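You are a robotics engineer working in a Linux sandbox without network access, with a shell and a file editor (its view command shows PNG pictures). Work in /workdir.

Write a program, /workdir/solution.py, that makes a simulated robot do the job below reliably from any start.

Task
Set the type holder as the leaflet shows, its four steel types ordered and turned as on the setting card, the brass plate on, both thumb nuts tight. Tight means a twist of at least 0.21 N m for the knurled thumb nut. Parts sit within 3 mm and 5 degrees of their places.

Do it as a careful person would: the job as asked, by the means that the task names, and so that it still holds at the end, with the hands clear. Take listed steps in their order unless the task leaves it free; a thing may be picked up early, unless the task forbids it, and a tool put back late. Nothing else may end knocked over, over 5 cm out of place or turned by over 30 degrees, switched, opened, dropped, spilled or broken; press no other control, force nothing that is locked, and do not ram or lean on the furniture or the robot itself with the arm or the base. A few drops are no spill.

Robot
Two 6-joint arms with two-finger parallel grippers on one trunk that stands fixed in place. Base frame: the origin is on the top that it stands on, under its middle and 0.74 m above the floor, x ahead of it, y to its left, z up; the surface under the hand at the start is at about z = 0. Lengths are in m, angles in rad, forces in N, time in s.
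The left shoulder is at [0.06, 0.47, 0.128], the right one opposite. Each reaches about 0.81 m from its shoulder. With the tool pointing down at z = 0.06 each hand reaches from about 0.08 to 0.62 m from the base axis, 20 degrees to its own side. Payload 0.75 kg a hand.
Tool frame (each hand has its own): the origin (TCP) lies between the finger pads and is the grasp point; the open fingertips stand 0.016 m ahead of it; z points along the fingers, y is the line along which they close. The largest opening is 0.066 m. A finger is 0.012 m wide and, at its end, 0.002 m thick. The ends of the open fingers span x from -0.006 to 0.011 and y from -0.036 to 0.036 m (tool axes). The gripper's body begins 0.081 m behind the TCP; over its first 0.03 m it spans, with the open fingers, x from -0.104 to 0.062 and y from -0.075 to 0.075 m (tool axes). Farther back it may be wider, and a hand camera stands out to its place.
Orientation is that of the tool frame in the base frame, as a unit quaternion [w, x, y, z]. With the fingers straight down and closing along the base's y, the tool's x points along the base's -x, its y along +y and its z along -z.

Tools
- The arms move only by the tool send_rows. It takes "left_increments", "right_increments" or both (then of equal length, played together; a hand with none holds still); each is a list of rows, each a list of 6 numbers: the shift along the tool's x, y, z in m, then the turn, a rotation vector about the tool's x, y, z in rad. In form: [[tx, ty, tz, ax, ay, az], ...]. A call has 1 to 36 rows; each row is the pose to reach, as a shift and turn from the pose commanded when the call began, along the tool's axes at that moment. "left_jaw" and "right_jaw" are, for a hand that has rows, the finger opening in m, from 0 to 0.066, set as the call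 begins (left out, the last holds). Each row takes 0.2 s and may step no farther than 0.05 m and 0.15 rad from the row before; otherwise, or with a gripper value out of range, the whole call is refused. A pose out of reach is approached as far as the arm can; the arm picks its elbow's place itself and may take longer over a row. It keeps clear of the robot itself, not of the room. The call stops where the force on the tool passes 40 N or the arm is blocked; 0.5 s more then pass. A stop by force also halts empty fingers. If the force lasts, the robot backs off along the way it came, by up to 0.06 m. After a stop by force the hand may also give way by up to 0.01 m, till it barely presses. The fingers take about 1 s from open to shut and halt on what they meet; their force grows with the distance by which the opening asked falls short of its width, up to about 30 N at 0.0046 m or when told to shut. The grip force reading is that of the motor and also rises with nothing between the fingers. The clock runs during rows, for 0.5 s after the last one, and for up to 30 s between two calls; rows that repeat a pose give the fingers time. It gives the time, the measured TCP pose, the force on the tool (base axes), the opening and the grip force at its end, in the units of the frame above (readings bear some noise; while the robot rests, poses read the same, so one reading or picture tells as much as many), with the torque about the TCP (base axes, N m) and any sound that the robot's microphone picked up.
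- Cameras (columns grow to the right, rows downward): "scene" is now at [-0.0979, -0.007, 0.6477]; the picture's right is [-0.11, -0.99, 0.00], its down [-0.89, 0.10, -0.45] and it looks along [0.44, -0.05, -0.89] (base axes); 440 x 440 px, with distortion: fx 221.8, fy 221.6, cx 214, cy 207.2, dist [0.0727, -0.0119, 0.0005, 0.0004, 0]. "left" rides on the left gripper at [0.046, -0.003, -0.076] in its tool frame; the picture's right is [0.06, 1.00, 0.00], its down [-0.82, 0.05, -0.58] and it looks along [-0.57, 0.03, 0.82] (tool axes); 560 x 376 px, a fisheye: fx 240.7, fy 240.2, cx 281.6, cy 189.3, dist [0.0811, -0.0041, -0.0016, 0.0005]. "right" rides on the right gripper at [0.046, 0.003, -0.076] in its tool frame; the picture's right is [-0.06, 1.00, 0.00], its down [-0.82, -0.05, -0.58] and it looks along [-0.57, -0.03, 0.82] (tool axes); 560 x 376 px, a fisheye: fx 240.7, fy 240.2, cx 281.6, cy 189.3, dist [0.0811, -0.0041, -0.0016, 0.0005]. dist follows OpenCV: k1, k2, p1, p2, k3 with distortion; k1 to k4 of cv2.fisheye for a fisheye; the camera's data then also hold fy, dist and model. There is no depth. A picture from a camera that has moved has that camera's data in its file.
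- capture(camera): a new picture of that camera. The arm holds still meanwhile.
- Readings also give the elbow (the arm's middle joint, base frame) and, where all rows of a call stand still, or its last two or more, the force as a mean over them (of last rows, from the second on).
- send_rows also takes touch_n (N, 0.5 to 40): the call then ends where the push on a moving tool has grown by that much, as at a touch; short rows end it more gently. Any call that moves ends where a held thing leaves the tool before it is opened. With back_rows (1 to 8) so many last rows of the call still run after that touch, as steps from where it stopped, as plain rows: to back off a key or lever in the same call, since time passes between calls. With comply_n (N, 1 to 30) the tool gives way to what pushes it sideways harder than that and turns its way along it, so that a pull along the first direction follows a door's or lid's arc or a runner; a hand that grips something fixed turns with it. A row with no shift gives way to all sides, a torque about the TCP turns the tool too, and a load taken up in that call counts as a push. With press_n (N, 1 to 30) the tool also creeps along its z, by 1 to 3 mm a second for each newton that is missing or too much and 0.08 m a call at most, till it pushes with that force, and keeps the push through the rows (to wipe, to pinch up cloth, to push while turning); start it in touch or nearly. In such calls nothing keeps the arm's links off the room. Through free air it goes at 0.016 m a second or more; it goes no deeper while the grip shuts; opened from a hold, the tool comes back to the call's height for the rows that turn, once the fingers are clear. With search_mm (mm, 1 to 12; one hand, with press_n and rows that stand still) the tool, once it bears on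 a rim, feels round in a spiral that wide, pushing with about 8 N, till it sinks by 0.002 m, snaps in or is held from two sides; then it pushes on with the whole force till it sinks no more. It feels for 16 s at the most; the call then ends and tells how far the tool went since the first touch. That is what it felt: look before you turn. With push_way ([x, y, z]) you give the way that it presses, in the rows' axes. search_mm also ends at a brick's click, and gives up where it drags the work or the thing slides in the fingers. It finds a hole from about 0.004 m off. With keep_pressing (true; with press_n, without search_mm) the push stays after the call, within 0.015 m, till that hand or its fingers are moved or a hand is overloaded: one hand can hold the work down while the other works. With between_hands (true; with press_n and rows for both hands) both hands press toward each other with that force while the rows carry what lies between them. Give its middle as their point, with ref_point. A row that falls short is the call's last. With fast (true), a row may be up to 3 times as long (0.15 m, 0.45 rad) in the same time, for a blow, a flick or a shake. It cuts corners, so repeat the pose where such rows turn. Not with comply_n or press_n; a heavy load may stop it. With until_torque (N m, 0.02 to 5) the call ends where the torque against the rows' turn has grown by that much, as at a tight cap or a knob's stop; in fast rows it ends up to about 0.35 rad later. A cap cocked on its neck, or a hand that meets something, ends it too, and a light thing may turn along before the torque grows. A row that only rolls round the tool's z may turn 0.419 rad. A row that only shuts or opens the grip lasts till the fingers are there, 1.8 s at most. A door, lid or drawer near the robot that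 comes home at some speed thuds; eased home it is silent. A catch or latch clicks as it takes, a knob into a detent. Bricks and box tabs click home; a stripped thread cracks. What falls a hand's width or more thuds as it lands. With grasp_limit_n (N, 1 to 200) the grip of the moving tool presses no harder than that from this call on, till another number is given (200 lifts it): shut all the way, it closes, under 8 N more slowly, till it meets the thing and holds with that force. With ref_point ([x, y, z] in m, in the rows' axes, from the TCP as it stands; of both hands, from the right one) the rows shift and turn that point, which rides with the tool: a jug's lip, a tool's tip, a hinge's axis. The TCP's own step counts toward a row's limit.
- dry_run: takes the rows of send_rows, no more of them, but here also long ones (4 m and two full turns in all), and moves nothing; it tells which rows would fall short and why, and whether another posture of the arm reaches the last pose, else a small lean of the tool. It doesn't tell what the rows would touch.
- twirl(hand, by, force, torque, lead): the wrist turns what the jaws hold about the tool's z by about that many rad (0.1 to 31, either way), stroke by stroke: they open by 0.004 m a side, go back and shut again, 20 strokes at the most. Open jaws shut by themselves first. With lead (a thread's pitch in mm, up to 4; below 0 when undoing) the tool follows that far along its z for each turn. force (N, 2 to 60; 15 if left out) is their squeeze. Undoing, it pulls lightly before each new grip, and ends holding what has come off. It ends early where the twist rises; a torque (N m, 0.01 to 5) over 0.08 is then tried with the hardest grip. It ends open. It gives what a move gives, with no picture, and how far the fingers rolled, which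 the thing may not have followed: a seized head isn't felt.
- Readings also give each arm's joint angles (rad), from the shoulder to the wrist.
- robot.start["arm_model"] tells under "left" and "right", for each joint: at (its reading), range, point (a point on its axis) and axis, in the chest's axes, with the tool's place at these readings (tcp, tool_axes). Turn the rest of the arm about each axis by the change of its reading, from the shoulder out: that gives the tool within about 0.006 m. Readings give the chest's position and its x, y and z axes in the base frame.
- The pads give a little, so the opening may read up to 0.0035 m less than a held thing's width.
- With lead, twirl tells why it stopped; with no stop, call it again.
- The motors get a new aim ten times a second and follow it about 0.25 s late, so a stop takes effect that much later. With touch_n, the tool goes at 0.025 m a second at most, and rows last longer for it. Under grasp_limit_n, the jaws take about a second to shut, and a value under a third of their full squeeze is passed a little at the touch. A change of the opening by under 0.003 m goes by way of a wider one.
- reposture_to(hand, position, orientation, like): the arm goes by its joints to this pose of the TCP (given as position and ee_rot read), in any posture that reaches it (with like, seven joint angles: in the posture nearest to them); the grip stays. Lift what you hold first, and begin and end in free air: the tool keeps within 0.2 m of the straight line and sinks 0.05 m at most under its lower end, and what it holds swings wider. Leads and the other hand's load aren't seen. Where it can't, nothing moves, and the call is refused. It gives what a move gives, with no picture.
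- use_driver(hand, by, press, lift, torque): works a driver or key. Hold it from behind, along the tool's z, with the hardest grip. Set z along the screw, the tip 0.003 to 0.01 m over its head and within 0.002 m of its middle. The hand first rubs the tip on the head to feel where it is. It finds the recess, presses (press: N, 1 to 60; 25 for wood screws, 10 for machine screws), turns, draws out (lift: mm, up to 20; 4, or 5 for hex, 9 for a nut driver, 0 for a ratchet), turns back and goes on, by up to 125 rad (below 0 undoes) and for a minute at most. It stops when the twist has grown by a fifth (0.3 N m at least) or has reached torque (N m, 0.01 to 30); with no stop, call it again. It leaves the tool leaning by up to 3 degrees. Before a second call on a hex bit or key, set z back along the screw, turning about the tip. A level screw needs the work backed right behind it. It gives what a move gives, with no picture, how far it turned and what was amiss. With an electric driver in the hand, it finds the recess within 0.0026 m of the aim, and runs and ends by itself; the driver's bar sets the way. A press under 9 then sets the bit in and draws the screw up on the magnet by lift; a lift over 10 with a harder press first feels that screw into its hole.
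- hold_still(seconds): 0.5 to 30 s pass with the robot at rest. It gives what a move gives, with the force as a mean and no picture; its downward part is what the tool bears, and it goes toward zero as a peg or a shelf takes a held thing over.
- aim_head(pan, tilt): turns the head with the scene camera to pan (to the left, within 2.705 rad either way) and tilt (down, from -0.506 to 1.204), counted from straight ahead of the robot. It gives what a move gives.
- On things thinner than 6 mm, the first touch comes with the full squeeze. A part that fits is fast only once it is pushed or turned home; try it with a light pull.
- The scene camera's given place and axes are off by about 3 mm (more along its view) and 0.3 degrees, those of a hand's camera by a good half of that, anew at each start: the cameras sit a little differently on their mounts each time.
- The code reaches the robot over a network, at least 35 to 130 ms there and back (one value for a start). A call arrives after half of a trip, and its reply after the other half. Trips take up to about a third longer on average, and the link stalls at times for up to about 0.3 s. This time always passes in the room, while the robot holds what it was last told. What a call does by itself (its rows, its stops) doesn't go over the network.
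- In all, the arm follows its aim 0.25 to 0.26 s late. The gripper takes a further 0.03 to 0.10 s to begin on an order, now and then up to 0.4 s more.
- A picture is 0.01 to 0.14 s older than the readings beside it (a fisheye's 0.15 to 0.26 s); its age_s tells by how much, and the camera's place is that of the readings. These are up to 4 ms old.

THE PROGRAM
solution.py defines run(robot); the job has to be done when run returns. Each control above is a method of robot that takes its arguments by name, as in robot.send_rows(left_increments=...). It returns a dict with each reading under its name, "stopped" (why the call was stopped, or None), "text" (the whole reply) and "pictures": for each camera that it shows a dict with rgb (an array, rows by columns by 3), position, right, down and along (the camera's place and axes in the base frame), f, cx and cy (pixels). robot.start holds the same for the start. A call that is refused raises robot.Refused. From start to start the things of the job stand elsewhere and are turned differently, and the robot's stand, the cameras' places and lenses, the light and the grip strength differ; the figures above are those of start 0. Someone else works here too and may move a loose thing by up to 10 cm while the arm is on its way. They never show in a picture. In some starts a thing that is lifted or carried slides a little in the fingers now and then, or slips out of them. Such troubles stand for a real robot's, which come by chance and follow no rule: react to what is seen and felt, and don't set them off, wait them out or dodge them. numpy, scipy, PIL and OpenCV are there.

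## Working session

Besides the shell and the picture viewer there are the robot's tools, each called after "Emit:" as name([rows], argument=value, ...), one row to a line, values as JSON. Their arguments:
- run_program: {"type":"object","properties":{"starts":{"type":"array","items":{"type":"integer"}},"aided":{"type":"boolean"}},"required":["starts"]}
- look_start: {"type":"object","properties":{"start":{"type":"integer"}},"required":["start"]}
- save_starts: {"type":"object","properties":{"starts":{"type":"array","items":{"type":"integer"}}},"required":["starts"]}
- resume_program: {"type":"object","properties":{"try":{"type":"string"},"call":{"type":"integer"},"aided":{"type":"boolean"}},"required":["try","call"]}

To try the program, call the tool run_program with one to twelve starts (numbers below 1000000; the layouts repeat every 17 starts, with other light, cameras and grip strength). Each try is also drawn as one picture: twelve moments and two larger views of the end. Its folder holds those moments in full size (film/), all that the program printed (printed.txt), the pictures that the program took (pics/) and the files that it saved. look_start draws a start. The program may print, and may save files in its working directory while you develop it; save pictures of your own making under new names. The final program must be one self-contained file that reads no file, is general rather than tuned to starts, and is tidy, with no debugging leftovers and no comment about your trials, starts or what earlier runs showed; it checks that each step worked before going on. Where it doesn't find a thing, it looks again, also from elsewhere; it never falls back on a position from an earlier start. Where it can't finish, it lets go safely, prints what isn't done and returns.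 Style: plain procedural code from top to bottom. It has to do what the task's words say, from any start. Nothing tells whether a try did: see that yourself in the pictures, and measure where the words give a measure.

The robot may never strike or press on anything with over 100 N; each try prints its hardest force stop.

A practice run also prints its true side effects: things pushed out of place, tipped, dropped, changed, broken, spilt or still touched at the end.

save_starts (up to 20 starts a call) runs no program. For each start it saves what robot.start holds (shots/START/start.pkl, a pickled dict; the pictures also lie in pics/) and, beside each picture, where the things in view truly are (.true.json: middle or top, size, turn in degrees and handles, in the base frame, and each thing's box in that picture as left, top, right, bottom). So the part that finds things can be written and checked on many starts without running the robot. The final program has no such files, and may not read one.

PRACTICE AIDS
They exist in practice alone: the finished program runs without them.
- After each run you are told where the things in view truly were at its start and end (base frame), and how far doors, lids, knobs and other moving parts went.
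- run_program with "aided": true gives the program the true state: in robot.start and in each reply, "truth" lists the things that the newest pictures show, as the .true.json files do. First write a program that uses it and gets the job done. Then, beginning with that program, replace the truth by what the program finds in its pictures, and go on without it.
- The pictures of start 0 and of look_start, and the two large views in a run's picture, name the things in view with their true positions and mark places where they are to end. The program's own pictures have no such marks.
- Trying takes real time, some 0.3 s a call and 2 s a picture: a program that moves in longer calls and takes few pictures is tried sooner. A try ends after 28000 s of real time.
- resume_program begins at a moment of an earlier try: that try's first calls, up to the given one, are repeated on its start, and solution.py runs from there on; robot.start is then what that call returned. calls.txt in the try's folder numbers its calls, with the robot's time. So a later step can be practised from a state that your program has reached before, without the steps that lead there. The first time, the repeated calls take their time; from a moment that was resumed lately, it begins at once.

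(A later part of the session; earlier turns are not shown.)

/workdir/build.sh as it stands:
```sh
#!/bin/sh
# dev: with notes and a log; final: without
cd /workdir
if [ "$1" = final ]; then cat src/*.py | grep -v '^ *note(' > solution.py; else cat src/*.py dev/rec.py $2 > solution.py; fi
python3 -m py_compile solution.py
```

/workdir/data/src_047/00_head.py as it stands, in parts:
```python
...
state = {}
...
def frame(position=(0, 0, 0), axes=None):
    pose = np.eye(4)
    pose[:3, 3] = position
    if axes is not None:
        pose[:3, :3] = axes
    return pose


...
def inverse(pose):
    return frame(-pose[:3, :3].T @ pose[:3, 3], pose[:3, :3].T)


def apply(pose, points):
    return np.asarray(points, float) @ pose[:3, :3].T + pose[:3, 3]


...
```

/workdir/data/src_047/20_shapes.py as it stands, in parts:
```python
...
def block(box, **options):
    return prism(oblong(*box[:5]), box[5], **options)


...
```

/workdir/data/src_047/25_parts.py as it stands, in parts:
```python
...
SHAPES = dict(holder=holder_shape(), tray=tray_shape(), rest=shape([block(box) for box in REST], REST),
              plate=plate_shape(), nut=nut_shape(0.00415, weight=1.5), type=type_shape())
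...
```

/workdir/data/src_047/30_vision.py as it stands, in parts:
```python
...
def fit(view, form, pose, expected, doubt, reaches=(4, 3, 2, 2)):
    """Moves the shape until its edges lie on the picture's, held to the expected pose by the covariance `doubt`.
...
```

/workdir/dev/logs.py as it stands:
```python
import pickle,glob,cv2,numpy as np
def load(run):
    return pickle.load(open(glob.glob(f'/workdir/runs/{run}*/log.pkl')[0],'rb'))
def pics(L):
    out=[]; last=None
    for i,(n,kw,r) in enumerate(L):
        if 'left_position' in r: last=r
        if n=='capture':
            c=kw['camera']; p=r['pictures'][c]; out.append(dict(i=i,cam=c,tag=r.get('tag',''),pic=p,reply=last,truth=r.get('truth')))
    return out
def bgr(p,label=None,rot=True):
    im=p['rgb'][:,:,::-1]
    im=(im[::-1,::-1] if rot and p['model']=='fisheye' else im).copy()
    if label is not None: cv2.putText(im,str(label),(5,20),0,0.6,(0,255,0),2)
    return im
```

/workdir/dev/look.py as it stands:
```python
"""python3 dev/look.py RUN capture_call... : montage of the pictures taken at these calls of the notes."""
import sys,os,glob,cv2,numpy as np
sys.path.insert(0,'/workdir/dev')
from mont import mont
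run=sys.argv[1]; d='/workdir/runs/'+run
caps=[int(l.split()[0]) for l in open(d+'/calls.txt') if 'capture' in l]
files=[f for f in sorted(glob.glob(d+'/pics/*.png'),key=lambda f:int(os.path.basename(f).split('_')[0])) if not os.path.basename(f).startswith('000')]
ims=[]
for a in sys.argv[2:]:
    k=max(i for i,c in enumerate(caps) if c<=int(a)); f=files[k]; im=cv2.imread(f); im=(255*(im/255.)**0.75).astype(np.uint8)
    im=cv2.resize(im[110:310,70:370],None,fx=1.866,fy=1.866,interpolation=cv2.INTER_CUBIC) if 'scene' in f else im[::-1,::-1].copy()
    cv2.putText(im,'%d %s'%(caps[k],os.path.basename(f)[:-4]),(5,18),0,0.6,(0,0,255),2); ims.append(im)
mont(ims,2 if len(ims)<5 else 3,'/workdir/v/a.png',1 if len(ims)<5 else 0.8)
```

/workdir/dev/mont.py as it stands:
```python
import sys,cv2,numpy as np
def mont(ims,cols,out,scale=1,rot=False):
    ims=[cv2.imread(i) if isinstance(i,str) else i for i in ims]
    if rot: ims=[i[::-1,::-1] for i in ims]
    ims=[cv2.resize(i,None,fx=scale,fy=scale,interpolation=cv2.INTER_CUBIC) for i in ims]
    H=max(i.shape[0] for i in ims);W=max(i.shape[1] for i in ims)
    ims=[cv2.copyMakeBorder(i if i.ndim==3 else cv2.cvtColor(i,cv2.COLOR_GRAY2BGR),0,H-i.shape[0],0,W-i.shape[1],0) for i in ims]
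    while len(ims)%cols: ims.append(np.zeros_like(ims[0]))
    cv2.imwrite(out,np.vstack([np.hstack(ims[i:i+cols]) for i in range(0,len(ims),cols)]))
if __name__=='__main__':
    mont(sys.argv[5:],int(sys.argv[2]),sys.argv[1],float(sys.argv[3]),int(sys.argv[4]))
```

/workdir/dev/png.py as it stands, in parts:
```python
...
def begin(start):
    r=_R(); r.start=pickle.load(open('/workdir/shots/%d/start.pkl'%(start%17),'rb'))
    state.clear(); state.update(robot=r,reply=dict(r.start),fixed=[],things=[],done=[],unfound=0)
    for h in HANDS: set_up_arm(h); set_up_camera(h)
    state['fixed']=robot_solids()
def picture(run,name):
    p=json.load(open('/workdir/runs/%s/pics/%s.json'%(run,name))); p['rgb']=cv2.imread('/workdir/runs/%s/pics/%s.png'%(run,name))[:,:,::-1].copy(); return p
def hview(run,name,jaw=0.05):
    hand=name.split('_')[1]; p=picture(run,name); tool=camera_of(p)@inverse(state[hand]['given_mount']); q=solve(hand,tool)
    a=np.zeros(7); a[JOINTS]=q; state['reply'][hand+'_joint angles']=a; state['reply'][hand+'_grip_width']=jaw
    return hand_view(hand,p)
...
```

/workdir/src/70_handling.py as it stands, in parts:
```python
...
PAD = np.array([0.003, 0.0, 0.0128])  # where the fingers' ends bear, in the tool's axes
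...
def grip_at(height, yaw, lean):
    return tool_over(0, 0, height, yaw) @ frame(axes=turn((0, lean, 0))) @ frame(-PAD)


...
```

View /workdir/runs/048_start3/film.png

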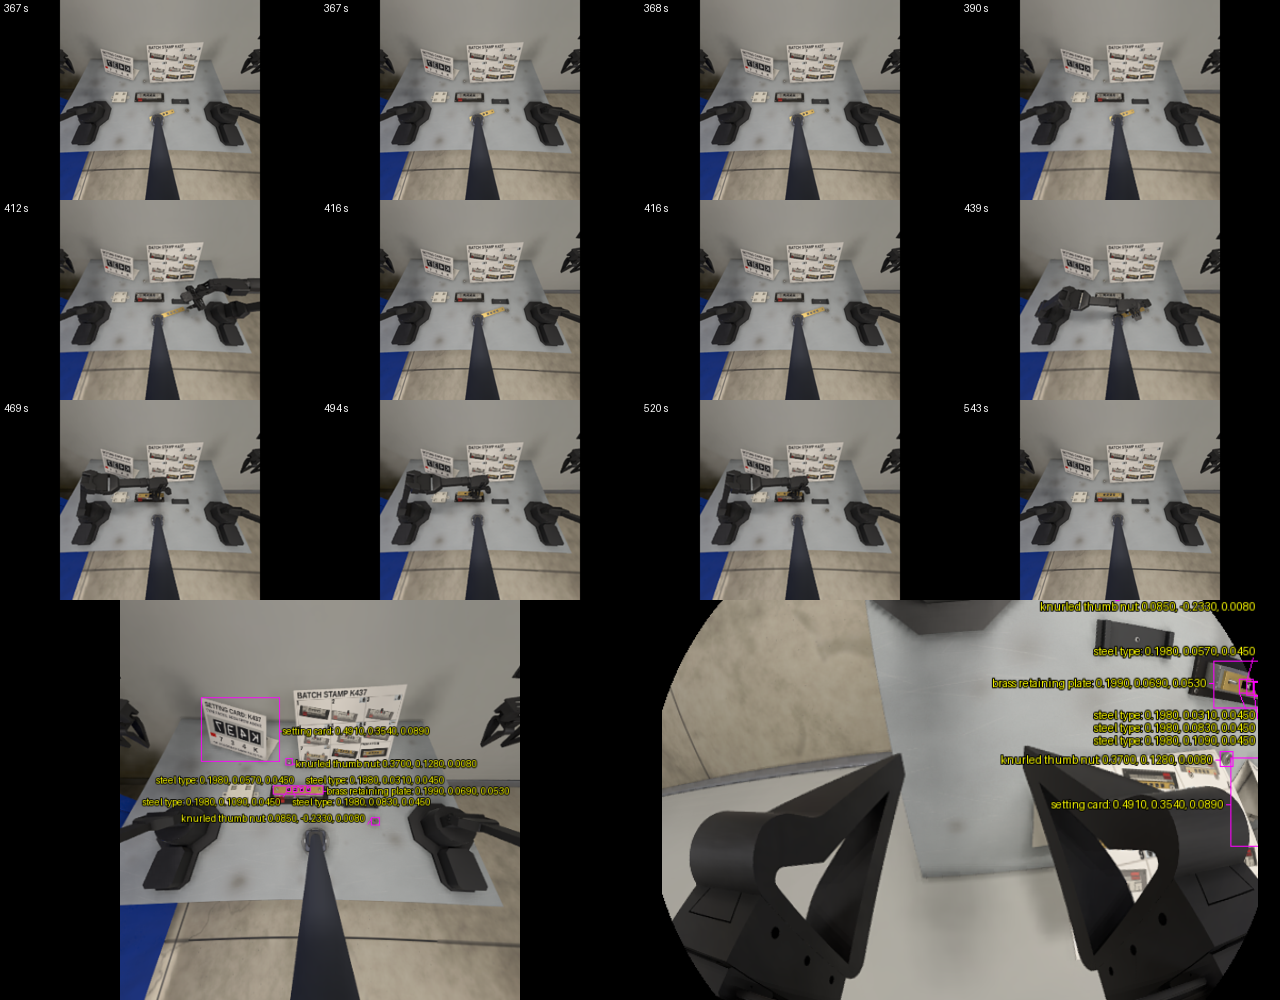

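```bash
cd /workdir && ls -la dev | cut -c25-; cat src/30_vision.py | sed -n 1,172p
```

```text
t  4096 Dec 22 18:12 .
t  4096 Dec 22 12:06 ..
t  1890 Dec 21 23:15 an1.py
t  5115 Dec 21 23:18 arm0.py
t  1168 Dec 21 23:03 base.py
t   884 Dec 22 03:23 calls.py
t  1507 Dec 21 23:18 cam0.py
t   708 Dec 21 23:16 crop.py
t   400 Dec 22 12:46 data.py
t   524 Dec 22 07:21 ed.py
t 10740 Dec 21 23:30 edge0.py
t  2850 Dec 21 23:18 ex1.py
t  1264 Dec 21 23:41 ex2.py
t  2309 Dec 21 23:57 ex3.py
t  1113 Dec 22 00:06 ex4.py
t  3628 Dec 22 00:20 ex5.py
t   618 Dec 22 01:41 ex6.py
t  2881 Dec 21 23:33 fing.py
t   428 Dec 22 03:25 g.sh
t  3164 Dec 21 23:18 g0.py
t   583 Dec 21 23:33 h1.py
t  1016 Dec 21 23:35 h2.py
t   790 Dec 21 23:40 k1.py
t  1297 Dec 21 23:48 k2.py
t   698 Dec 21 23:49 k3.py
t  4200 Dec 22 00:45 lib.py
t  3356 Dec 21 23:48 lib0.py
t   637 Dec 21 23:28 logs.py
t   932 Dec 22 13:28 look.py
t  1453 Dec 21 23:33 mod0.py
t   727 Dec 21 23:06 mont.py
t  2337 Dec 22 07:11 moved.py
t   345 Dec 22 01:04 n.sh
t  1484 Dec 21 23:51 p1.py
t  2142 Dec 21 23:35 param.py
t   521 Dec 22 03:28 pics.py
t  2221 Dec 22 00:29 play.py
t  1164 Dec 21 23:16 plot.py
t  2675 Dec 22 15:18 png.py
t  1031 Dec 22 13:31 rec.py
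t  1692 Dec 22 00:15 replay.py
t   924 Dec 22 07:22 slips.py
t   652 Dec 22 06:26 sum.py
t   311 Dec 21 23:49 t1.py
t  2538 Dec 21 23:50 t2.py
t  1385 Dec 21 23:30 tools.py
t  1340 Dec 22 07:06 x_body.py
t  4085 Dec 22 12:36 x_data.py
t  1270 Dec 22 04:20 x_depth.py
t  2069 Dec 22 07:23 x_drop.py
t  1892 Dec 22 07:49 x_dropplate.py
t  1724 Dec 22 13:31 x_fell.py
t   990 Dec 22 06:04 x_flip.py
t  1499 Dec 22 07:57 x_force.py
t   451 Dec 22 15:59 x_head.py
t  2236 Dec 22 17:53 x_plates.py
t   744 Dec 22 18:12 x_resume.py
t 37444 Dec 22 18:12 x_states.py
# ---------------------------------------------------------------- pictures

def camera_of(picture):
    axes = np.c_[picture["right"], picture["down"], picture["along"]]
    return frame(picture["position"], Rotation.from_matrix(axes).as_matrix())


def project(view, points, pose=np.eye(4)):
    """The pixels at which points are seen; they are given in the axes of the pose."""
    x, y, z = np.moveaxis(apply(inverse(view["camera"]) @ pose, points), -1, 0)
    k = view["dist"]
    if view["model"] == "fisheye":
        radius = np.hypot(x, y) + 1e-12
        angle = np.minimum(np.arctan2(radius, z), 1.6)
        a = angle * angle
        scale = angle * (1 + a * (k[0] + a * (k[1] + a * (k[2] + a * k[3])))) / radius
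        u, v = x * scale, y * scale
    else:
        x, y = x / np.maximum(z, 0.01), y / np.maximum(z, 0.01)
        a = np.minimum(x * x + y * y, 2.5)
        scale = 1 + a * (k[0] + a * (k[1] + a * k[4]))
        u = x * scale + 2 * k[2] * x * y + k[3] * (a + 2 * x * x)
        v = y * scale + k[2] * (a + 2 * y * y) + 2 * k[3] * x * y
    return np.stack([view["f"] * u + view["cx"], view["fy"] * v + view["cy"]], -1)


def view_of(picture, camera):
    """A picture made ready for edge work: the slopes of its brightness, yellowness and redness."""
    rgb = picture["rgb"].astype(np.float32)
    grey = rgb.mean(2)
    mask = np.zeros(grey.shape, np.uint8)
    cv2.circle(mask, (int(picture["cx"]), int(picture["cy"])), int(picture["f"] * (1.13 if picture["model"] == "fisheye" else 2)), 1, -1)
    mask[:2] = mask[-2:] = mask[:, :2] = mask[:, -2:] = 0
    lit = rgb[::4, ::4][grey[::4, ::4] > 0.7 * grey.mean()]
    red, green, blue = cv2.split(rgb * (np.median(lit) / np.median(lit, axis=0)).astype(np.float32))
    layers = cv2.GaussianBlur(np.dstack([grey, (red + 2 * green) / 3 - blue, red - (green + blue) / 2]), (0, 0), 0.6)
    level = cv2.GaussianBlur(grey, (0, 0), 2.5) + 0.25 * float(np.median(lit))
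    slope = [cv2.Scharr(layers, cv2.CV_32F, 1 - k, k) / 32 for k in (0, 1)]
    return dict(picture, camera=camera, mask=mask, grey=grey, slope=slope, level=level, maps={})


def blanked(view, solids, margin=2):
    """The view without what lies in or behind these solids, each given by its corners."""
    mask = view["mask"].copy()
    for corners in solids:
        between = corners[:, None, None] + np.linspace(0, 1, 5)[:, None] * (corners[None, :, None] - corners[:, None, None])
        hull = cv2.convexHull(np.round(project(view, between.reshape(-1, 3))).astype(np.int32))
        cv2.fillPoly(mask, [hull], 0)
        cv2.polylines(mask, [hull], True, 0, 2 * margin)
    return dict(view, mask=mask)


def sample(image, pixels):
    flat = np.asarray(pixels, np.float32).reshape(len(pixels), -1, 2)
    values = cv2.remap(image, flat, None, cv2.INTER_LINEAR, borderMode=cv2.BORDER_REPLICATE)
    return values.reshape(pixels.shape[:-1] + image.shape[2:])


def nearest(view, pixels):
    height, width = view["mask"].shape
    return np.clip(pixels[..., 1] + 0.5, 0, height - 1).astype(int), np.clip(pixels[..., 0] + 0.5, 0, width - 1).astype(int)


def outline(view, form, pose):
    """The shape's edge points that face the camera and that it doesn't hide itself, with their pixels and normals."""
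    eye = apply(inverse(pose), view["camera"][:3, 3])
    edges = form["edges"]
    sight = eye - edges[:, :3]
    facing = ((sight * edges[:, 6:9]).sum(1) > 0) & ((sight * edges[:, 9:12]).sum(1) > 0)
    edges, sight = edges[facing], sight[facing, None] + 1e-9
    a = (form["boxes"][:, 0::2] + 2e-4 - edges[:, None, :3]) / sight
    b = (form["boxes"][:, 1::2] - 2e-4 - edges[:, None, :3]) / sight
    enter, leave = np.minimum(a, b).max(2), np.maximum(a, b).min(2)
    edges = edges[~((leave > np.maximum(enter, 0.002)) & (enter < 1)).any(1)]
    pixels = project(view, edges[:, :3], pose)
    along = unit(project(view, edges[:, :3] + 1e-4 * edges[:, 3:6], pose) - pixels)
    return edges, pixels, along[:, ::-1] * (1, -1)


def strength(contrast):
    contrast = np.maximum(contrast, 0)
    return contrast ** 2 / (contrast ** 2 + 0.025 ** 2)


def match(view, edges, pixels, normals, reach):
    """For each edge point the offset along its normal to the likeliest edge in the picture, and that edge's strength."""
    offsets = np.arange(-reach - 0.5, reach + 0.51, 0.5)
    spots = pixels[:, None] + offsets[:, None] * normals[:, None]
    tangents = normals[:, None, ::-1] * (1, -1)
    rows, channel = np.arange(len(edges)), edges[:, 13].astype(int)
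    slope = sum(sample(view["slope"][k], spots + t * tangents)[rows, :, channel] * normals[:, k:k + 1]
                for k in (0, 1) for t in (-1, 0, 1)) / 3
    slope = np.where(edges[:, 12:13] == 0, np.abs(slope), slope * edges[:, 12:13])
    power = strength(slope / sample(view["level"], spots)) * view["mask"][nearest(view, spots)]
    peak = (slope[:, 1:-1] >= slope[:, :-2]) & (slope[:, 1:-1] > slope[:, 2:])
    merit = peak * power[:, 1:-1] * np.maximum(slope[:, 1:-1], 0) ** 0.3 * np.exp(-(offsets[1:-1] / (0.7 * reach)) ** 2)
    best = merit.argmax(1) + 1
    a, b, c = slope[rows, best - 1], slope[rows, best], slope[rows, best + 1]
    fine = np.clip(0.25 * (a - c) / np.minimum(a - 2 * b + c, -1e-6), -0.25, 0.25)
    return offsets[best] + fine, power[rows, best] * (merit.max(1) > 0)


def fit(view, form, pose, expected, doubt, reaches=(4, 3, 2, 2)):
    """Moves the shape until its edges lie on the picture's, held to the expected pose by the covariance `doubt`.
    Gives the pose, the share of its edges that was found, and how firmly they fix the pose.
    A shape whose seeming size is in doubt tells little about its distance."""
    ray = np.r_[apply(inverse(expected), view["camera"][:3, 3]), 0, 0, 0] * form.get("size_doubt", 0)
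    prior = np.linalg.inv(doubt + np.outer(ray, ray))
    score, firmness = 0.0, np.zeros((6, 6))
    for reach in reaches:
        edges, pixels, normals = outline(view, form, pose)
        seen = view["mask"][nearest(view, pixels)] > 0
        if seen.sum() < 10:
            return pose, 0.0, np.zeros((6, 6))
        unseen = edges[~seen, 14].sum()
        edges, pixels, normals = edges[seen], pixels[seen], normals[seen]
        offsets, power = match(view, edges, pixels, normals, reach)
        places = edges[:, :3]
        push = np.array([((project(view, places + 1e-5 * axis, pose) - pixels) * normals).sum(1) for axis in np.eye(3)]).T / 1e-5
        slope = np.c_[push, np.cross(places, push)]
        pull, step = prior @ step_between(expected, pose), np.zeros(6)
        for scale in (0.6, 0.4, 0.3, 0.25):
            weight = edges[:, 14] * power / (1 + ((slope @ step - offsets) / (scale * reach)) ** 2) ** 2
            firmness = (slope.T * weight) @ slope
            step = np.linalg.solve(firmness + prior, (slope.T * weight) @ offsets - pull)
        pose = nudged(pose, step)
        score = (edges[:, 14] * power * np.exp(-(slope @ step - offsets) ** 2)).sum() / (edges[:, 14].sum() + 0.1 * unseen)
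    pose = nudged(pose, -ray * (ray @ prior @ step_between(expected, pose)))
    return pose, score, firmness - np.outer(firmness @ ray, firmness @ ray) / (1 + ray @ firmness @ ray)


def share_shown(view, form, pose):
    """The share of a shape's outline that the picture bears out, in the direction in which it does so least."""
    edges, pixels, normals = outline(view, form, pose)
    offsets, power = match(view, edges, pixels, normals, 2)
    crowd = np.exp(-np.sum((pixels[:, None] - pixels) ** 2, 2) / 2.5 ** 2) * (normals @ normals.T) ** 2
    weighted, seen = normals.T / crowd.sum(1), view["mask"][nearest(view, pixels)]
    found, whole = weighted * seen * power * np.exp(-offsets ** 2) @ normals, weighted * (1 + seen) / 2 @ normals
    return np.linalg.eigvals(np.linalg.solve(whole + 1e-6 * np.eye(2), found)).real.min()


def edge_maps(view, blur):
    """Blurred edge directions as complex numbers: signed for each channel, and last of all unsigned."""
    if blur not in view["maps"]:
        slope = np.moveaxis(view["slope"][0] + 1j * view["slope"][1], 2, 0) / view["level"]
        size = np.abs(slope) + 1e-6
        signed = slope / size * strength(size / 1.5)
        maps = np.concatenate([signed, signed[:1] * slope[:1] / size[:1]]).astype(np.complex64)
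        view["maps"][blur] = np.array([cv2.GaussianBlur(m.real, (0, 0), blur) + 1j * cv2.GaussianBlur(m.imag, (0, 0), blur) for m in maps])
    return view["maps"][blur]


def sweep(view, form, poses, reach, spacing, count=1):
    """Slides the shape over a level grid around each pose. Gives the poses at which its edges agree best with the picture."""
    line = np.arange(-reach, reach + 1e-9, spacing)
    shifts = np.array([(x, y, 0.0) for x in line for y in line])
    maps = edge_maps(view, 0.8 if spacing * view["f"] / distance(poses[len(poses) // 2], view["camera"]) < 3 else 1.8)
    results = []
    for pose in poses:
        edges, _, normals = outline(view, form, pose)
        thin = 1 + len(edges) // 130
        edges, normals = edges[::thin], normals[::thin, 0] - 1j * normals[::thin, 1]
        v, u = nearest(view, project(view, apply(pose, edges[:, :3]) + shifts[:, None]))
        layer = np.where(edges[:, 12] == 0, 3, edges[:, 13]).astype(int)
        seen = view["mask"][v, u] * edges[:, 14]
        agreement = (maps[layer, v, u] * np.where(edges[:, 12] == 0, normals, edges[:, 12]) * normals).real
        scores = (agreement * seen).sum(1) / (seen.sum(1) + 0.2 * edges[:, 14].sum() + 1e-9)
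        results.append((scores.max(), shifted(pose, shifts[scores.argmax()])))
    results.sort(key=lambda result: -result[0])
    return [pose for _, pose in results[:count]]
```

```bash
cd /workdir && cat src/40_looking.py; python3 dev/look.py 048_start3 59 64 68 79 88 105
```

```text
# ---------------------------------------------------------------- looking

FIXED = np.array([0.0003, 0.0003, 0.0003, 0.001, 0.001, 0.001])
LOOSE = np.array([0.02, 0.02, 0.0003, 0.002, 0.002, 0.3])
ASKEW = np.array([0.02, 0.02, 0.008, 0.1, 0.03, 0.3])


def set_up_camera(hand):
    picture = state["robot"].start["pictures"][hand]
    given = inverse(read_pose(hand)) @ camera_of(picture)
    state[hand].update(given_mount=given, mount=given, mount_score=0.6, last=read_angles(hand))
    measure_mount(hand, picture)


def measure_mount(hand, picture):
    """Measures where the camera sits on the hand from the fingers in its picture, where they show better than before."""
    arm = state[hand]
    view, form = view_of(picture, arm["given_mount"]), finger_shape(reading(hand, "grip_width"))
    starts = [frame((x, y, z)) for x in (-0.003, 0, 0.003) for y in (-0.0015, 0.0015) for z in (-0.003, 0, 0.003)]
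    fits = [fit(view, form, start, np.eye(4), np.diag([0.003] * 3 + [0.0001] * 3) ** 2, (6, 4, 3, 2)) for start in starts]
    fingers, score, _ = max(fits, key=lambda result: result[1])
    note("mount", hand, fingers[:3, 3] * 1e3, score)
    if score > arm["mount_score"]:
        arm.update(mount=inverse(fingers) @ arm["given_mount"], mount_score=score)


def hand_view(hand, picture):
    arm = state[hand]
    view = view_of(picture, arm["mount"])
    for side in (1, -1):
        corners = (np.vstack([FINGER[1:], KNUCKLE]) + (0, reading(hand, "grip_width") / 2, 0)) * (1, side, 1)
        border = np.vstack([np.linspace(a, b, 12) for a, b in zip(corners, np.roll(corners, -1, 0))])
        border = np.round(project(view, border)).astype(np.int32)
        cv2.fillPoly(view["mask"], [border], 0)
        cv2.polylines(view["mask"], [border], True, 0, 6)
    angles = read_angles(hand, camera_of(picture) @ inverse(arm["given_mount"]))
    arm["doubt"] = arm["doubt"] + np.diag([0.002 + 0.008 * min(1.0, np.abs(angles - arm["last"]).max())] * 6) ** 2
    arm["last"] = angles
    return dict(view, hand=hand, angles=angles, camera=forward(hand, angles + arm["offset"])[0] @ arm["mount"])


def snap(hand):
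    return hand_view(hand, state["robot"].capture(camera=hand)["pictures"][hand])


def slip_of(view, pose):
    """How a thing seems to shift and turn, along its own axes, with each joint's offset."""
    tool, jacobian = forward(view["hand"], view["angles"] + state[view["hand"]]["offset"])
    shift = jacobian[:3] + np.cross(jacobian[3:].T, pose[:3, 3] - tool[:3, 3]).T
    return -np.r_[pose[:3, :3].T @ shift, pose[:3, :3].T @ jacobian[3:]]


def sighting(view, form, starts, spread, expected=None, reaches=(4, 3, 2, 2)):
    """The best fit of a shape in a picture, from several first guesses."""
    found = []
    for start in starts:
        prior = start if expected is None else expected
        slip, doubt = None, np.diag(spread + 3 * FIXED) ** 2
        if "hand" in view:
            slip = slip_of(view, prior)
            doubt = slip @ state[view["hand"]]["doubt"] @ slip.T + np.diag(spread) ** 2
        pose, score, firmness = fit(view, form, start, prior, doubt, reaches)
        found.append(dict(pose=pose, score=score, firmness=firmness, expected=prior, doubt=doubt, slip=slip))
    return max(found, key=lambda seen: seen["score"])


def learn(view, seen):
    """Corrects the arm's joint offsets, and the view with them, by a sighting. Gives the thing's pose."""
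    arm = state[view["hand"]]
    gain = arm["doubt"] @ seen["slip"].T @ np.linalg.inv(seen["doubt"])
    left = np.linalg.inv(np.linalg.inv(seen["doubt"]) + seen["firmness"])
    arm["offset"] = arm["offset"] + gain @ step_between(seen["expected"], seen["pose"])
    arm["doubt"] = arm["doubt"] - gain @ (seen["doubt"] - left) @ gain.T
    before = view["camera"]
    view["camera"] = forward(view["hand"], view["angles"] + arm["offset"])[0] @ arm["mount"]
    return view["camera"] @ inverse(before) @ seen["pose"]


def along_holes(poses):
    """These poses, each also with those at which a row of holes looks nearly the same."""
    return [pose @ frame((0, y, 0)) for pose in poses for y in (0, -PITCH, PITCH)]


def search_table(view, name, xs, ys, z, yaws):
    """Looks for a large thing all over a stretch of the table. Gives its pose, or None."""
    tiles = [upright(x, y, z, yaw) for x in np.arange(xs[0] + 0.07, xs[1] + 0.07, 0.14)
             for y in np.arange(ys[0] + 0.07, ys[1] + 0.07, 0.14) for yaw in yaws]
    starts = sweep(view, SHAPES[name], tiles, 0.07, 0.01, 6)
    fits = [fit(view, SHAPES[name], pose, pose, np.diag(LOOSE + FIXED * 3) ** 2, (5, 4, 3, 2, 2))
            for pose in (along_holes(starts) if name == "plate" else starts)]
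    pose, score, _ = max(fits, key=lambda result: result[1])
    return upright(*pose[:2, 3], z, yaw_of(pose)) if score > 0.35 else None


def busy_spots(view, solids):
    """Places around the holder where the picture shows something small that is none of the known solids, likeliest first."""
    xs, ys = state["holder"][0, 3] + np.arange(-0.3, 0.29, 0.002), state["holder"][1, 3] + np.arange(-0.53, 0.53, 0.002)
    pixels = project(view, np.dstack(np.meshgrid(xs, ys, [0.018], indexing="ij")))
    clear = blanked(view, solids, 1)["mask"][nearest(view, pixels)]
    table = cv2.GaussianBlur(np.log(sample(view["grey"], pixels) + 40), (0, 0), 0.8)
    slope = (cv2.Scharr(table, cv2.CV_32F, 1, 0) + 1j * cv2.Scharr(table, cv2.CV_32F, 0, 1)) / 32 * clear
    size = np.abs(slope) + 1e-9
    power = np.maximum(np.sqrt(size) - 0.06, 0)
    doubled = power * (slope / size) ** 2
    total, along, across = [cv2.GaussianBlur(np.float32(layer), (0, 0), 4.5) for layer in (power, doubled.real, doubled.imag)]
    detail = total - 1.1 * np.hypot(along, across)
    peaks = np.argwhere((detail == cv2.dilate(detail, np.ones((11, 11)))) & (detail > 0.008))
    return [np.array([xs[i], ys[j], 0]) for i, j in sorted(peaks, key=lambda peak: -detail[tuple(peak)])]


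def small_thing_at(view, spot, reach, kinds):
    """The sighting of whichever kind of thing fits best near a spot."""
    found = []
    for kind in kinds:
        yaws = dict(type=np.arange(5) * np.pi / 10, nut=[0]).get(kind, np.arange(16) * np.pi / 8)
        starts = sweep(view, FROM_AFAR[kind], [upright(*spot, yaw) for yaw in yaws], reach, 0.002, 2)
        found.append(dict(sighting(view, FROM_AFAR[kind], starts, LOOSE), kind=kind))
    return max(found, key=lambda seen: seen["score"])


def shows_collar(view, pose):
    """Whether a nut that is seen from close by has its collar on top."""
    starts = [pose @ frame((x, y, 0)) for x, y in ((0, 0), (0.002, 0), (-0.002, 0), (0, 0.002), (0, -0.002))]
    score = max(fit(view, SHAPES["collar"], start, pose, np.diag([0.0015, 0.0015] + [0.001] * 4) ** 2, (3, 2))[1] for start in starts)
    note("collar", score)
    return score > 0.41


def drawn_sign(sign, grain):
    drawn = np.zeros((34, 34), np.float32)
    for stroke in STROKES[sign]:
        cv2.fillPoly(drawn, [np.round((stroke_corners(stroke)[:, 1::-1] / grain + 16.5) * 16).astype(np.int32)], 1.0, shift=4)
    return cv2.GaussianBlur(drawn, (0, 0), 1.3)[3:-3, 3:-3]


def read_sign(view, spot, reach, signs=SIGNS, grain=0.0004):
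    """Looks for the sign of a type that stands near a spot. Gives the likeness, the sign and the type's pose."""
    half = int(reach / grain)
    line = (np.arange(2 * half + 28) - half - 13.5) * grain
    grid = np.dstack(np.meshgrid(line, line, [SIGN_TOP], indexing="ij"))
    drawings = {sign: drawn_sign(sign, grain) for sign in signs}
    readings = []
    for yaw in np.arange(9) * np.pi / 18:
        pixels = project(view, grid, upright(*spot, yaw))
        patch, clear = sample(view["grey"], pixels), view["mask"][nearest(view, pixels[13:-14, 13:-14])]
        for sign in signs:
            for quarter in range(4):
                likeness = cv2.matchTemplate(patch, np.rot90(drawings[sign], quarter).copy(), cv2.TM_CCOEFF_NORMED) * clear
                i, j = np.unravel_index(likeness.argmax(), likeness.shape)
                pose = upright(*spot, yaw) @ upright((i - half) * grain, (j - half) * grain, 0, quarter * np.pi / 2)
                readings.append((likeness[i, j], sign, pose))
    return max(readings, key=lambda result: result[0])
```

View /workdir/v/a.png

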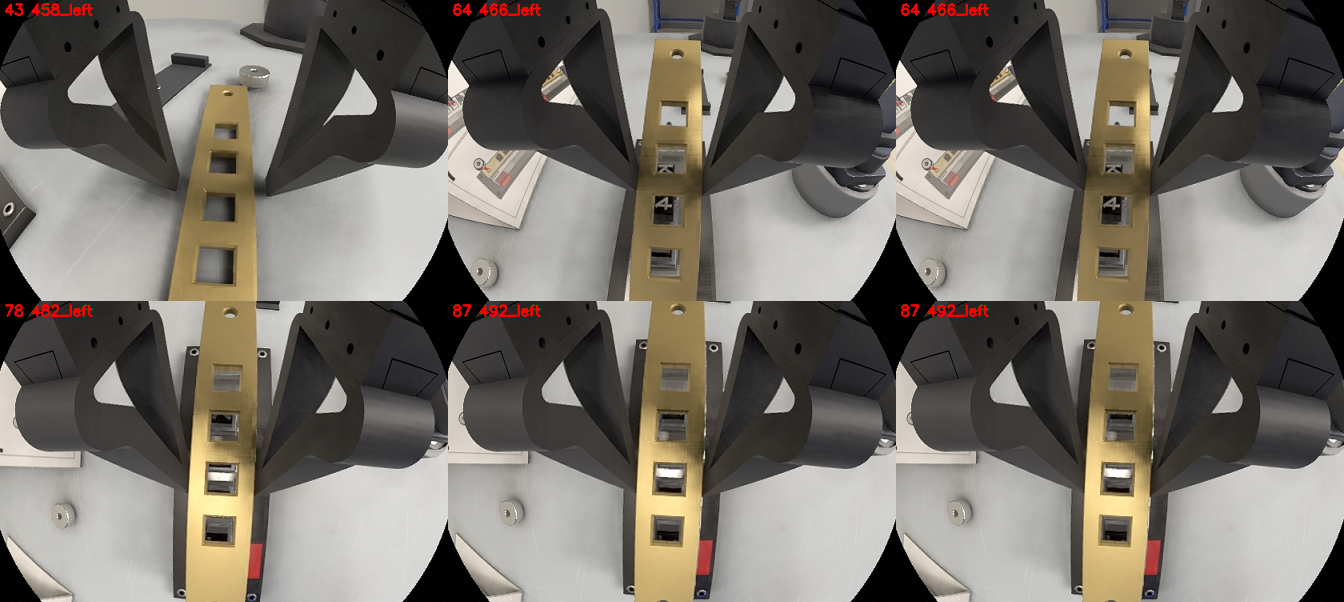

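```bash
cd /workdir && cat dev/replay.py; cat dev/png.py; ls runs/048_start3/pics | head -40; head -c 700 runs/048_start3/pics/$(ls runs/048_start3/pics | grep json | tail -1); grep -c . runs/048_start3/calls.txt; grep capture runs/048_start3/calls.txt | tail -22 | cut -c1-100
```

```text
exec(open('/workdir/dev/lib.py').read())
def begin(run):
    s=int(run.split('start')[1]); L=load(run); P=pics(L); v=view_of(P[0]['pic'],camera_of(P[0]['pic'])); t=truth_of(s); solids=[]; t0=dict(t)
    t['tray']=shifted(t['holder'],(.005,.255,0)); t['card']=t['card']@frame((-.0637,0,0)); t['leaflet']=t['leaflet']@frame((-.0873,0,0))
    for n in ('leaflet','card','holder','tray','plate'):
        p=fit(v,SHAPES[n],sweep(v,SHAPES[n],[t[n]],.02,.004)[0],t[n],np.diag(LOOSE+FIXED*3)**2)[0]; p=upright(*p[:2,3],t[n][2,3],yaw_of(p)); t[n]=p
        if n in SHEETS:
            w,d,h=SHEETS[n]; solids.append(apply(p,[(0,w,0),(0,-w,0),(d,w,h),(d,-w,h),(d+.05,w,0),(d+.05,-w,0)]))
        else: solids+=[apply(p,corners_of([b])) for b in SHAPES[n]['boxes']]
    solids.append(apply(t['plate'],corners_of([(-.023,.023,-.068,.068,-.014,0)])))
    for y in(-.47,.47): solids+=[circle(.06,y,.01,.112,12),corners_of([(-.2,.06,y-.07,y+.07,0,.08)]),corners_of([(-.15,.12,y-.06,y+.06,0,.45)])]
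    solids+=[np.r_[circle(0,0,0,.046,12),circle(0,0,.06,.035,12)],np.r_[circle(0,0,.06,.025,8),circle(-.14,0,.5,.025,8)]]
    state.update(robot=type('o',(),dict(start=L[0][2])),reply=L[0][2])
    for h in HANDS: set_up_arm(h); set_up_camera(h)
    sh=t['holder'][:3,3]-t0['holder'][:3,3]
    for n in ('types','nuts'): t[n]=[shifted(p,sh) for p in t[n]]
    return L,P,v,t,solids
def calib(v,H):
    d0=state[v['hand']]['doubt']
    learn(v,sighting(v,SHAPES['holder'],sweep(v,SHAPES['holder'],[H@upright(0,0,z,a) for a in (-.1,-.05,0,.05,.1) for z in (-.008,0,.008)],.036,.003,4),FIXED,H,(12,8,6,4,3,2,2))); state[v['hand']]['doubt']=d0
    s=sighting(v,SHAPES['holder'],[H],FIXED,H); learn(v,s); return s
"""Views from the saved pictures of a try (no log needed)."""
exec(open('/workdir/dev/lib.py').read())
import pickle,glob
class _R: pass
def begin(start):
    r=_R(); r.start=pickle.load(open('/workdir/shots/%d/start.pkl'%(start%17),'rb'))
    state.clear(); state.update(robot=r,reply=dict(r.start),fixed=[],things=[],done=[],unfound=0)
    for h in HANDS: set_up_arm(h); set_up_camera(h)
    state['fixed']=robot_solids()
def picture(run,name):
    p=json.load(open('/workdir/runs/%s/pics/%s.json'%(run,name))); p['rgb']=cv2.imread('/workdir/runs/%s/pics/%s.png'%(run,name))[:,:,::-1].copy(); return p
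def hview(run,name,jaw=0.05):
    hand=name.split('_')[1]; p=picture(run,name); tool=camera_of(p)@inverse(state[hand]['given_mount']); q=solve(hand,tool)
    a=np.zeros(7); a[JOINTS]=q; state['reply'][hand+'_joint angles']=a; state['reply'][hand+'_grip_width']=jaw
    return hand_view(hand,p)
def calib(run,name):
    hand=name.split('_')[1]; holder=state['holder']; doubt=state[hand]['doubt']
    state['reply'][hand+'_grip_width']=0.05; state[hand]['mount_score']=0.3; measure_mount(hand,picture(run,name)); view=hview(run,name)
    guesses = [holder @ upright(0, 0, z, yaw) for yaw in np.arange(-0.1, 0.11, 0.05) for z in (-0.008, 0, 0.008)]
    seen = sighting(view, SHAPES["holder"], sweep(view, SHAPES["holder"], guesses, 0.036, 0.003, 4), FIXED, holder, (12, 8, 6, 4, 3, 2, 2))
    learn(view, seen); state[hand]["doubt"] = doubt; learn(view, sighting(view, SHAPES["holder"], [holder], FIXED, holder)); return seen['score']
def fixtures(run):
    global scene_view
    names=sorted((os.path.basename(f)[:-4] for f in glob.glob('/workdir/runs/%s/pics/*.png'%run)),key=lambda n:int(n.split('_')[0]))
    first=[n for n in names if 'scene' in n and not n.startswith('000')][0]
    scene_view=lambda *a:sview(run,first)
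    find_fixtures()
    for h in HANDS: print(h,calib(run,[n for n in names if h in n and not n.startswith('000')][0]))
    return names
def sview(run,name):
    p=picture(run,name)
    arms = [corners_of([(-0.15, 0.12, y - 0.06, y + 0.06, 0, 0.45)]) for y in (state[hand]["point"][0][1] for hand in HANDS)]
    return blanked(view_of(p, camera_of(p)), arms)
def layout(n):
    begin(n); T=truth_of(n); state.update(holder=T['holder'],tray=shifted(T['holder'],(0,0.25,0)),rest=levelled(T['plate'],0),tried=[])
    state['card'],state['leaflet']=T['card']@frame((-0.062,0,0)),T['leaflet']@frame((-0.088,0,0))
    state['fixed']+=[sheet_solid(k,state[k]) for k in SHEETS]+[(state['holder'],SHAPES['holder']['boxes']),(state['tray'],SHAPES['tray']['boxes']),(state['rest'],REST)]
    state['things']=[dict(name='plate',pose=T['plate'])]
    return T
399_scene.json
399_scene.png
401_scene.json
401_scene.png
404_left.json
404_left.png
418_right.json
418_right.png
422_right.json
422_right.png
432_scene.json
432_scene.png
435_right.json
435_right.png
452_left.json
452_left.png
458_left.json
458_left.png
461_left.json
461_left.png
466_left.json
466_left.png
470_left.json
470_left.png
477_left.json
477_left.png
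482_left.json
482_left.png
486_left.json
486_left.png
492_left.json
492_left.png
498_left.json
498_left.png
503_left.json
503_left.png
510_left.json
510_left.png
513_left.json
513_left.png
{"position": [0.195, 0.07, 0.1892], "right": [0.9929, 0.0871, 0.0811], "down": [0.086, -0.9962, 0.0168], "along": [0.0823, -0.0097, -0.9965], "f": 240.7, "cx": 281.6, "cy": 189.3, "fy": 240.2, "dist": [0.0811, -0.0041, -0.0016, 0.0005], "model": "fisheye", "age_s": 0.248}470
346 350.9 s capture
352 357.4 s capture
359 367.1 s capture
361 368.3 s capture
364 373.8 s capture
377 396.7 s capture
381 400.2 s capture
390 416.4 s capture
393 421.8 s capture
410 435.4 s capture
415 439.8 s capture
418 443.4 s capture
423 448.7 s capture
427 453.0 s capture
433 469.0 s capture
438 473.6 s capture
442 490.5 s capture
447 495.1 s capture
453 513.2 s capture
458 517.9 s capture
464 532.8 s capture
467 536.8 s capture
```

```bash
cd /workdir && cat dev/lib.py | head -20 | cut -c1-200; cat > /tmp/t1.py <<'EOF'
exec(open('/workdir/dev/png.py').read())
import base64,zlib,time
ns={}; exec(open('/workdir/dev/x_states.py').read(),ns)
S=pickle.loads(zlib.decompress(base64.b64decode(ns['STATES'])))
begin(3)
here=picture('048_start3','399_scene')['rgb'][::20,::20]
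pick=min(S['all'],key=lambda s: np.linalg.norm(s['key']-here))
hand='left'; state[hand].update(mount=pick[hand]['mount'],given_mount=pick[hand]['given_mount'])
form=SHAPES['plate']
for name in ('461_left','466_left','470_left','477_left','482_left','492_left','510_left'):
    v=hview('048_start3',name,0.0316); own=dict(v,camera=state[hand]['mount'])
    res=[]
    for tilt in np.arange(-0.8,0.81,0.1):
        for along in np.arange(-0.03,0.0301,0.003):
            start=inverse(grip_at(0.003,np.pi/2,tilt))@frame((0,along,0))
            axes,lever=start[:3,:3].T,start[:3,3]-PAD
            slack=np.block([[axes, axes @ np.cross(np.eye(3), lever).T], [np.zeros((3, 3)), axes]]) * (0.003, 0.0005, 0.003, 0.012, 0.08, 0.012)
            pose,score,_=fit(own,form,start,start,slack@slack.T,(6,4,3,2,2))
            pad=apply(inverse(pose),PAD)
            res.append((score,pad[1]*1e3,pad[2]*1e3,np.degrees(np.arctan2(pose[2,1],-pose[2,2]))))
    res.sort(reverse=True); out=[]
    for r in res:
        if all(abs(r[1]-o[1])>1.5 for o in out): out.append(r)
    print(name,' | '.join('%.2f y%.1f z%.1f t%.0f'%o for o in out[:7]))
EOF
./build.sh dev; time python3 /tmp/t1.py
```

```text
import sys,os,json,time; sys.path.insert(0,'/workdir/dev')
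for f in sorted(os.listdir('/workdir/src')):
    if f<os.environ.get('UPTO','9'): exec(compile(open('/workdir/src/'+f).read(),f,'exec'))
from logs import *
from mont import mont
from crop import crop
cv2.setNumThreads(1)
np.set_printoptions(precision=4,suppress=True,linewidth=180)
def overlay(view,items,scale=3,box=None,label=None,pad=15,gamma=0.8,showmask=False,dot=16):
    im=view['rgb'][:,:,::-1].copy()
    if showmask: im[view['mask']==0]=im[view['mask']==0]//2+np.array([60,0,0],np.uint8)
    outs=[outline(view,m,p) for m,p in items]
    outs=[[a[view['mask'][nearest(view,o[1])]>0] for a in o] for o in outs]
    if box is None:
        allp=np.vstack([o[1] for o in outs]+[np.zeros((0,2))])
        if not len(allp): allp=np.array([[280,188.]])
        box=(int(allp[:,0].min()-pad),int(allp[:,1].min()-pad),int(allp[:,0].max()+pad),int(allp[:,1].max()+pad))
    elif isinstance(box,str): box=(0,0,im.shape[1],im.shape[0])
    elif np.isscalar(box):
        c=outs[0][1].mean(0) if len(outs[0][1]) else np.array([280,188]); c=c.astype(int); box=(c[0]-box,c[1]-box,c[0]+box,c[1]+box)
461_left 0.60 y1.6 z5.0 t5 | 0.59 y-0.3 z5.2 t5 | 0.56 y15.3 z5.3 t6 | 0.55 y-10.6 z5.2 t5 | 0.52 y12.3 z5.2 t5 | 0.51 y-13.7 z5.2 t6 | 0.51 y25.7 z5.1 t5
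466_left 0.62 y0.1 z5.4 t-17 | 0.57 y-13.5 z5.7 t-17 | 0.56 y-1.9 z5.7 t-16 | 0.54 y-24.1 z5.6 t-16 | 0.54 y-22.0 z5.6 t-17 | 0.53 y-25.6 z5.6 t-16 | 0.53 y26.3 z5.6 t-17
470_left 0.63 y-13.0 z4.5 t-28 | 0.58 y-10.4 z4.3 t-28 | 0.57 y-25.9 z4.4 t-28 | 0.56 y-16.2 z4.4 t-28 | 0.55 y-19.5 z4.4 t-28 | 0.55 y-22.1 z4.4 t-28 | 0.54 y-29.7 z4.4 t-28
477_left 0.65 y-16.2 z3.3 t-30 | 0.63 y-14.2 z3.5 t-30 | 0.61 y-29.7 z3.5 t-30 | 0.58 y-11.0 z3.6 t-30 | 0.57 y-23.0 z3.5 t-30 | 0.56 y-3.7 z3.5 t-30 | 0.56 y-27.2 z3.6 t-30
482_left 0.66 y-16.0 z3.6 t-30 | 0.65 y-14.1 z3.7 t-30 | 0.60 y-29.7 z3.7 t-30 | 0.59 y-12.3 z3.7 t-30 | 0.59 y-9.9 z3.7 t-30 | 0.58 y-25.5 z3.7 t-30 | 0.58 y-27.5 z3.7 t-30
492_left 0.66 y-14.0 z3.8 t-32 | 0.65 y-16.2 z3.7 t-32 | 0.60 y-29.8 z3.8 t-32 | 0.59 y-10.2 z3.9 t-32 | 0.57 y-21.0 z3.9 t-32 | 0.57 y-7.9 z3.7 t-31 | 0.56 y12.0 z3.7 t-31
510_left 0.62 y-15.9 z3.0 t-34 | 0.59 y-13.5 z3.0 t-34 | 0.59 y-28.7 z3.0 t-34 | 0.58 y-10.9 z3.0 t-34 | 0.57 y-18.0 z3.1 t-34 | 0.57 y-2.6 z3.0 t-34 | 0.57 y-5.9 z3.0 t-34
real	0m14.807s
user	0m14.832s
sys	0m0.068s
```

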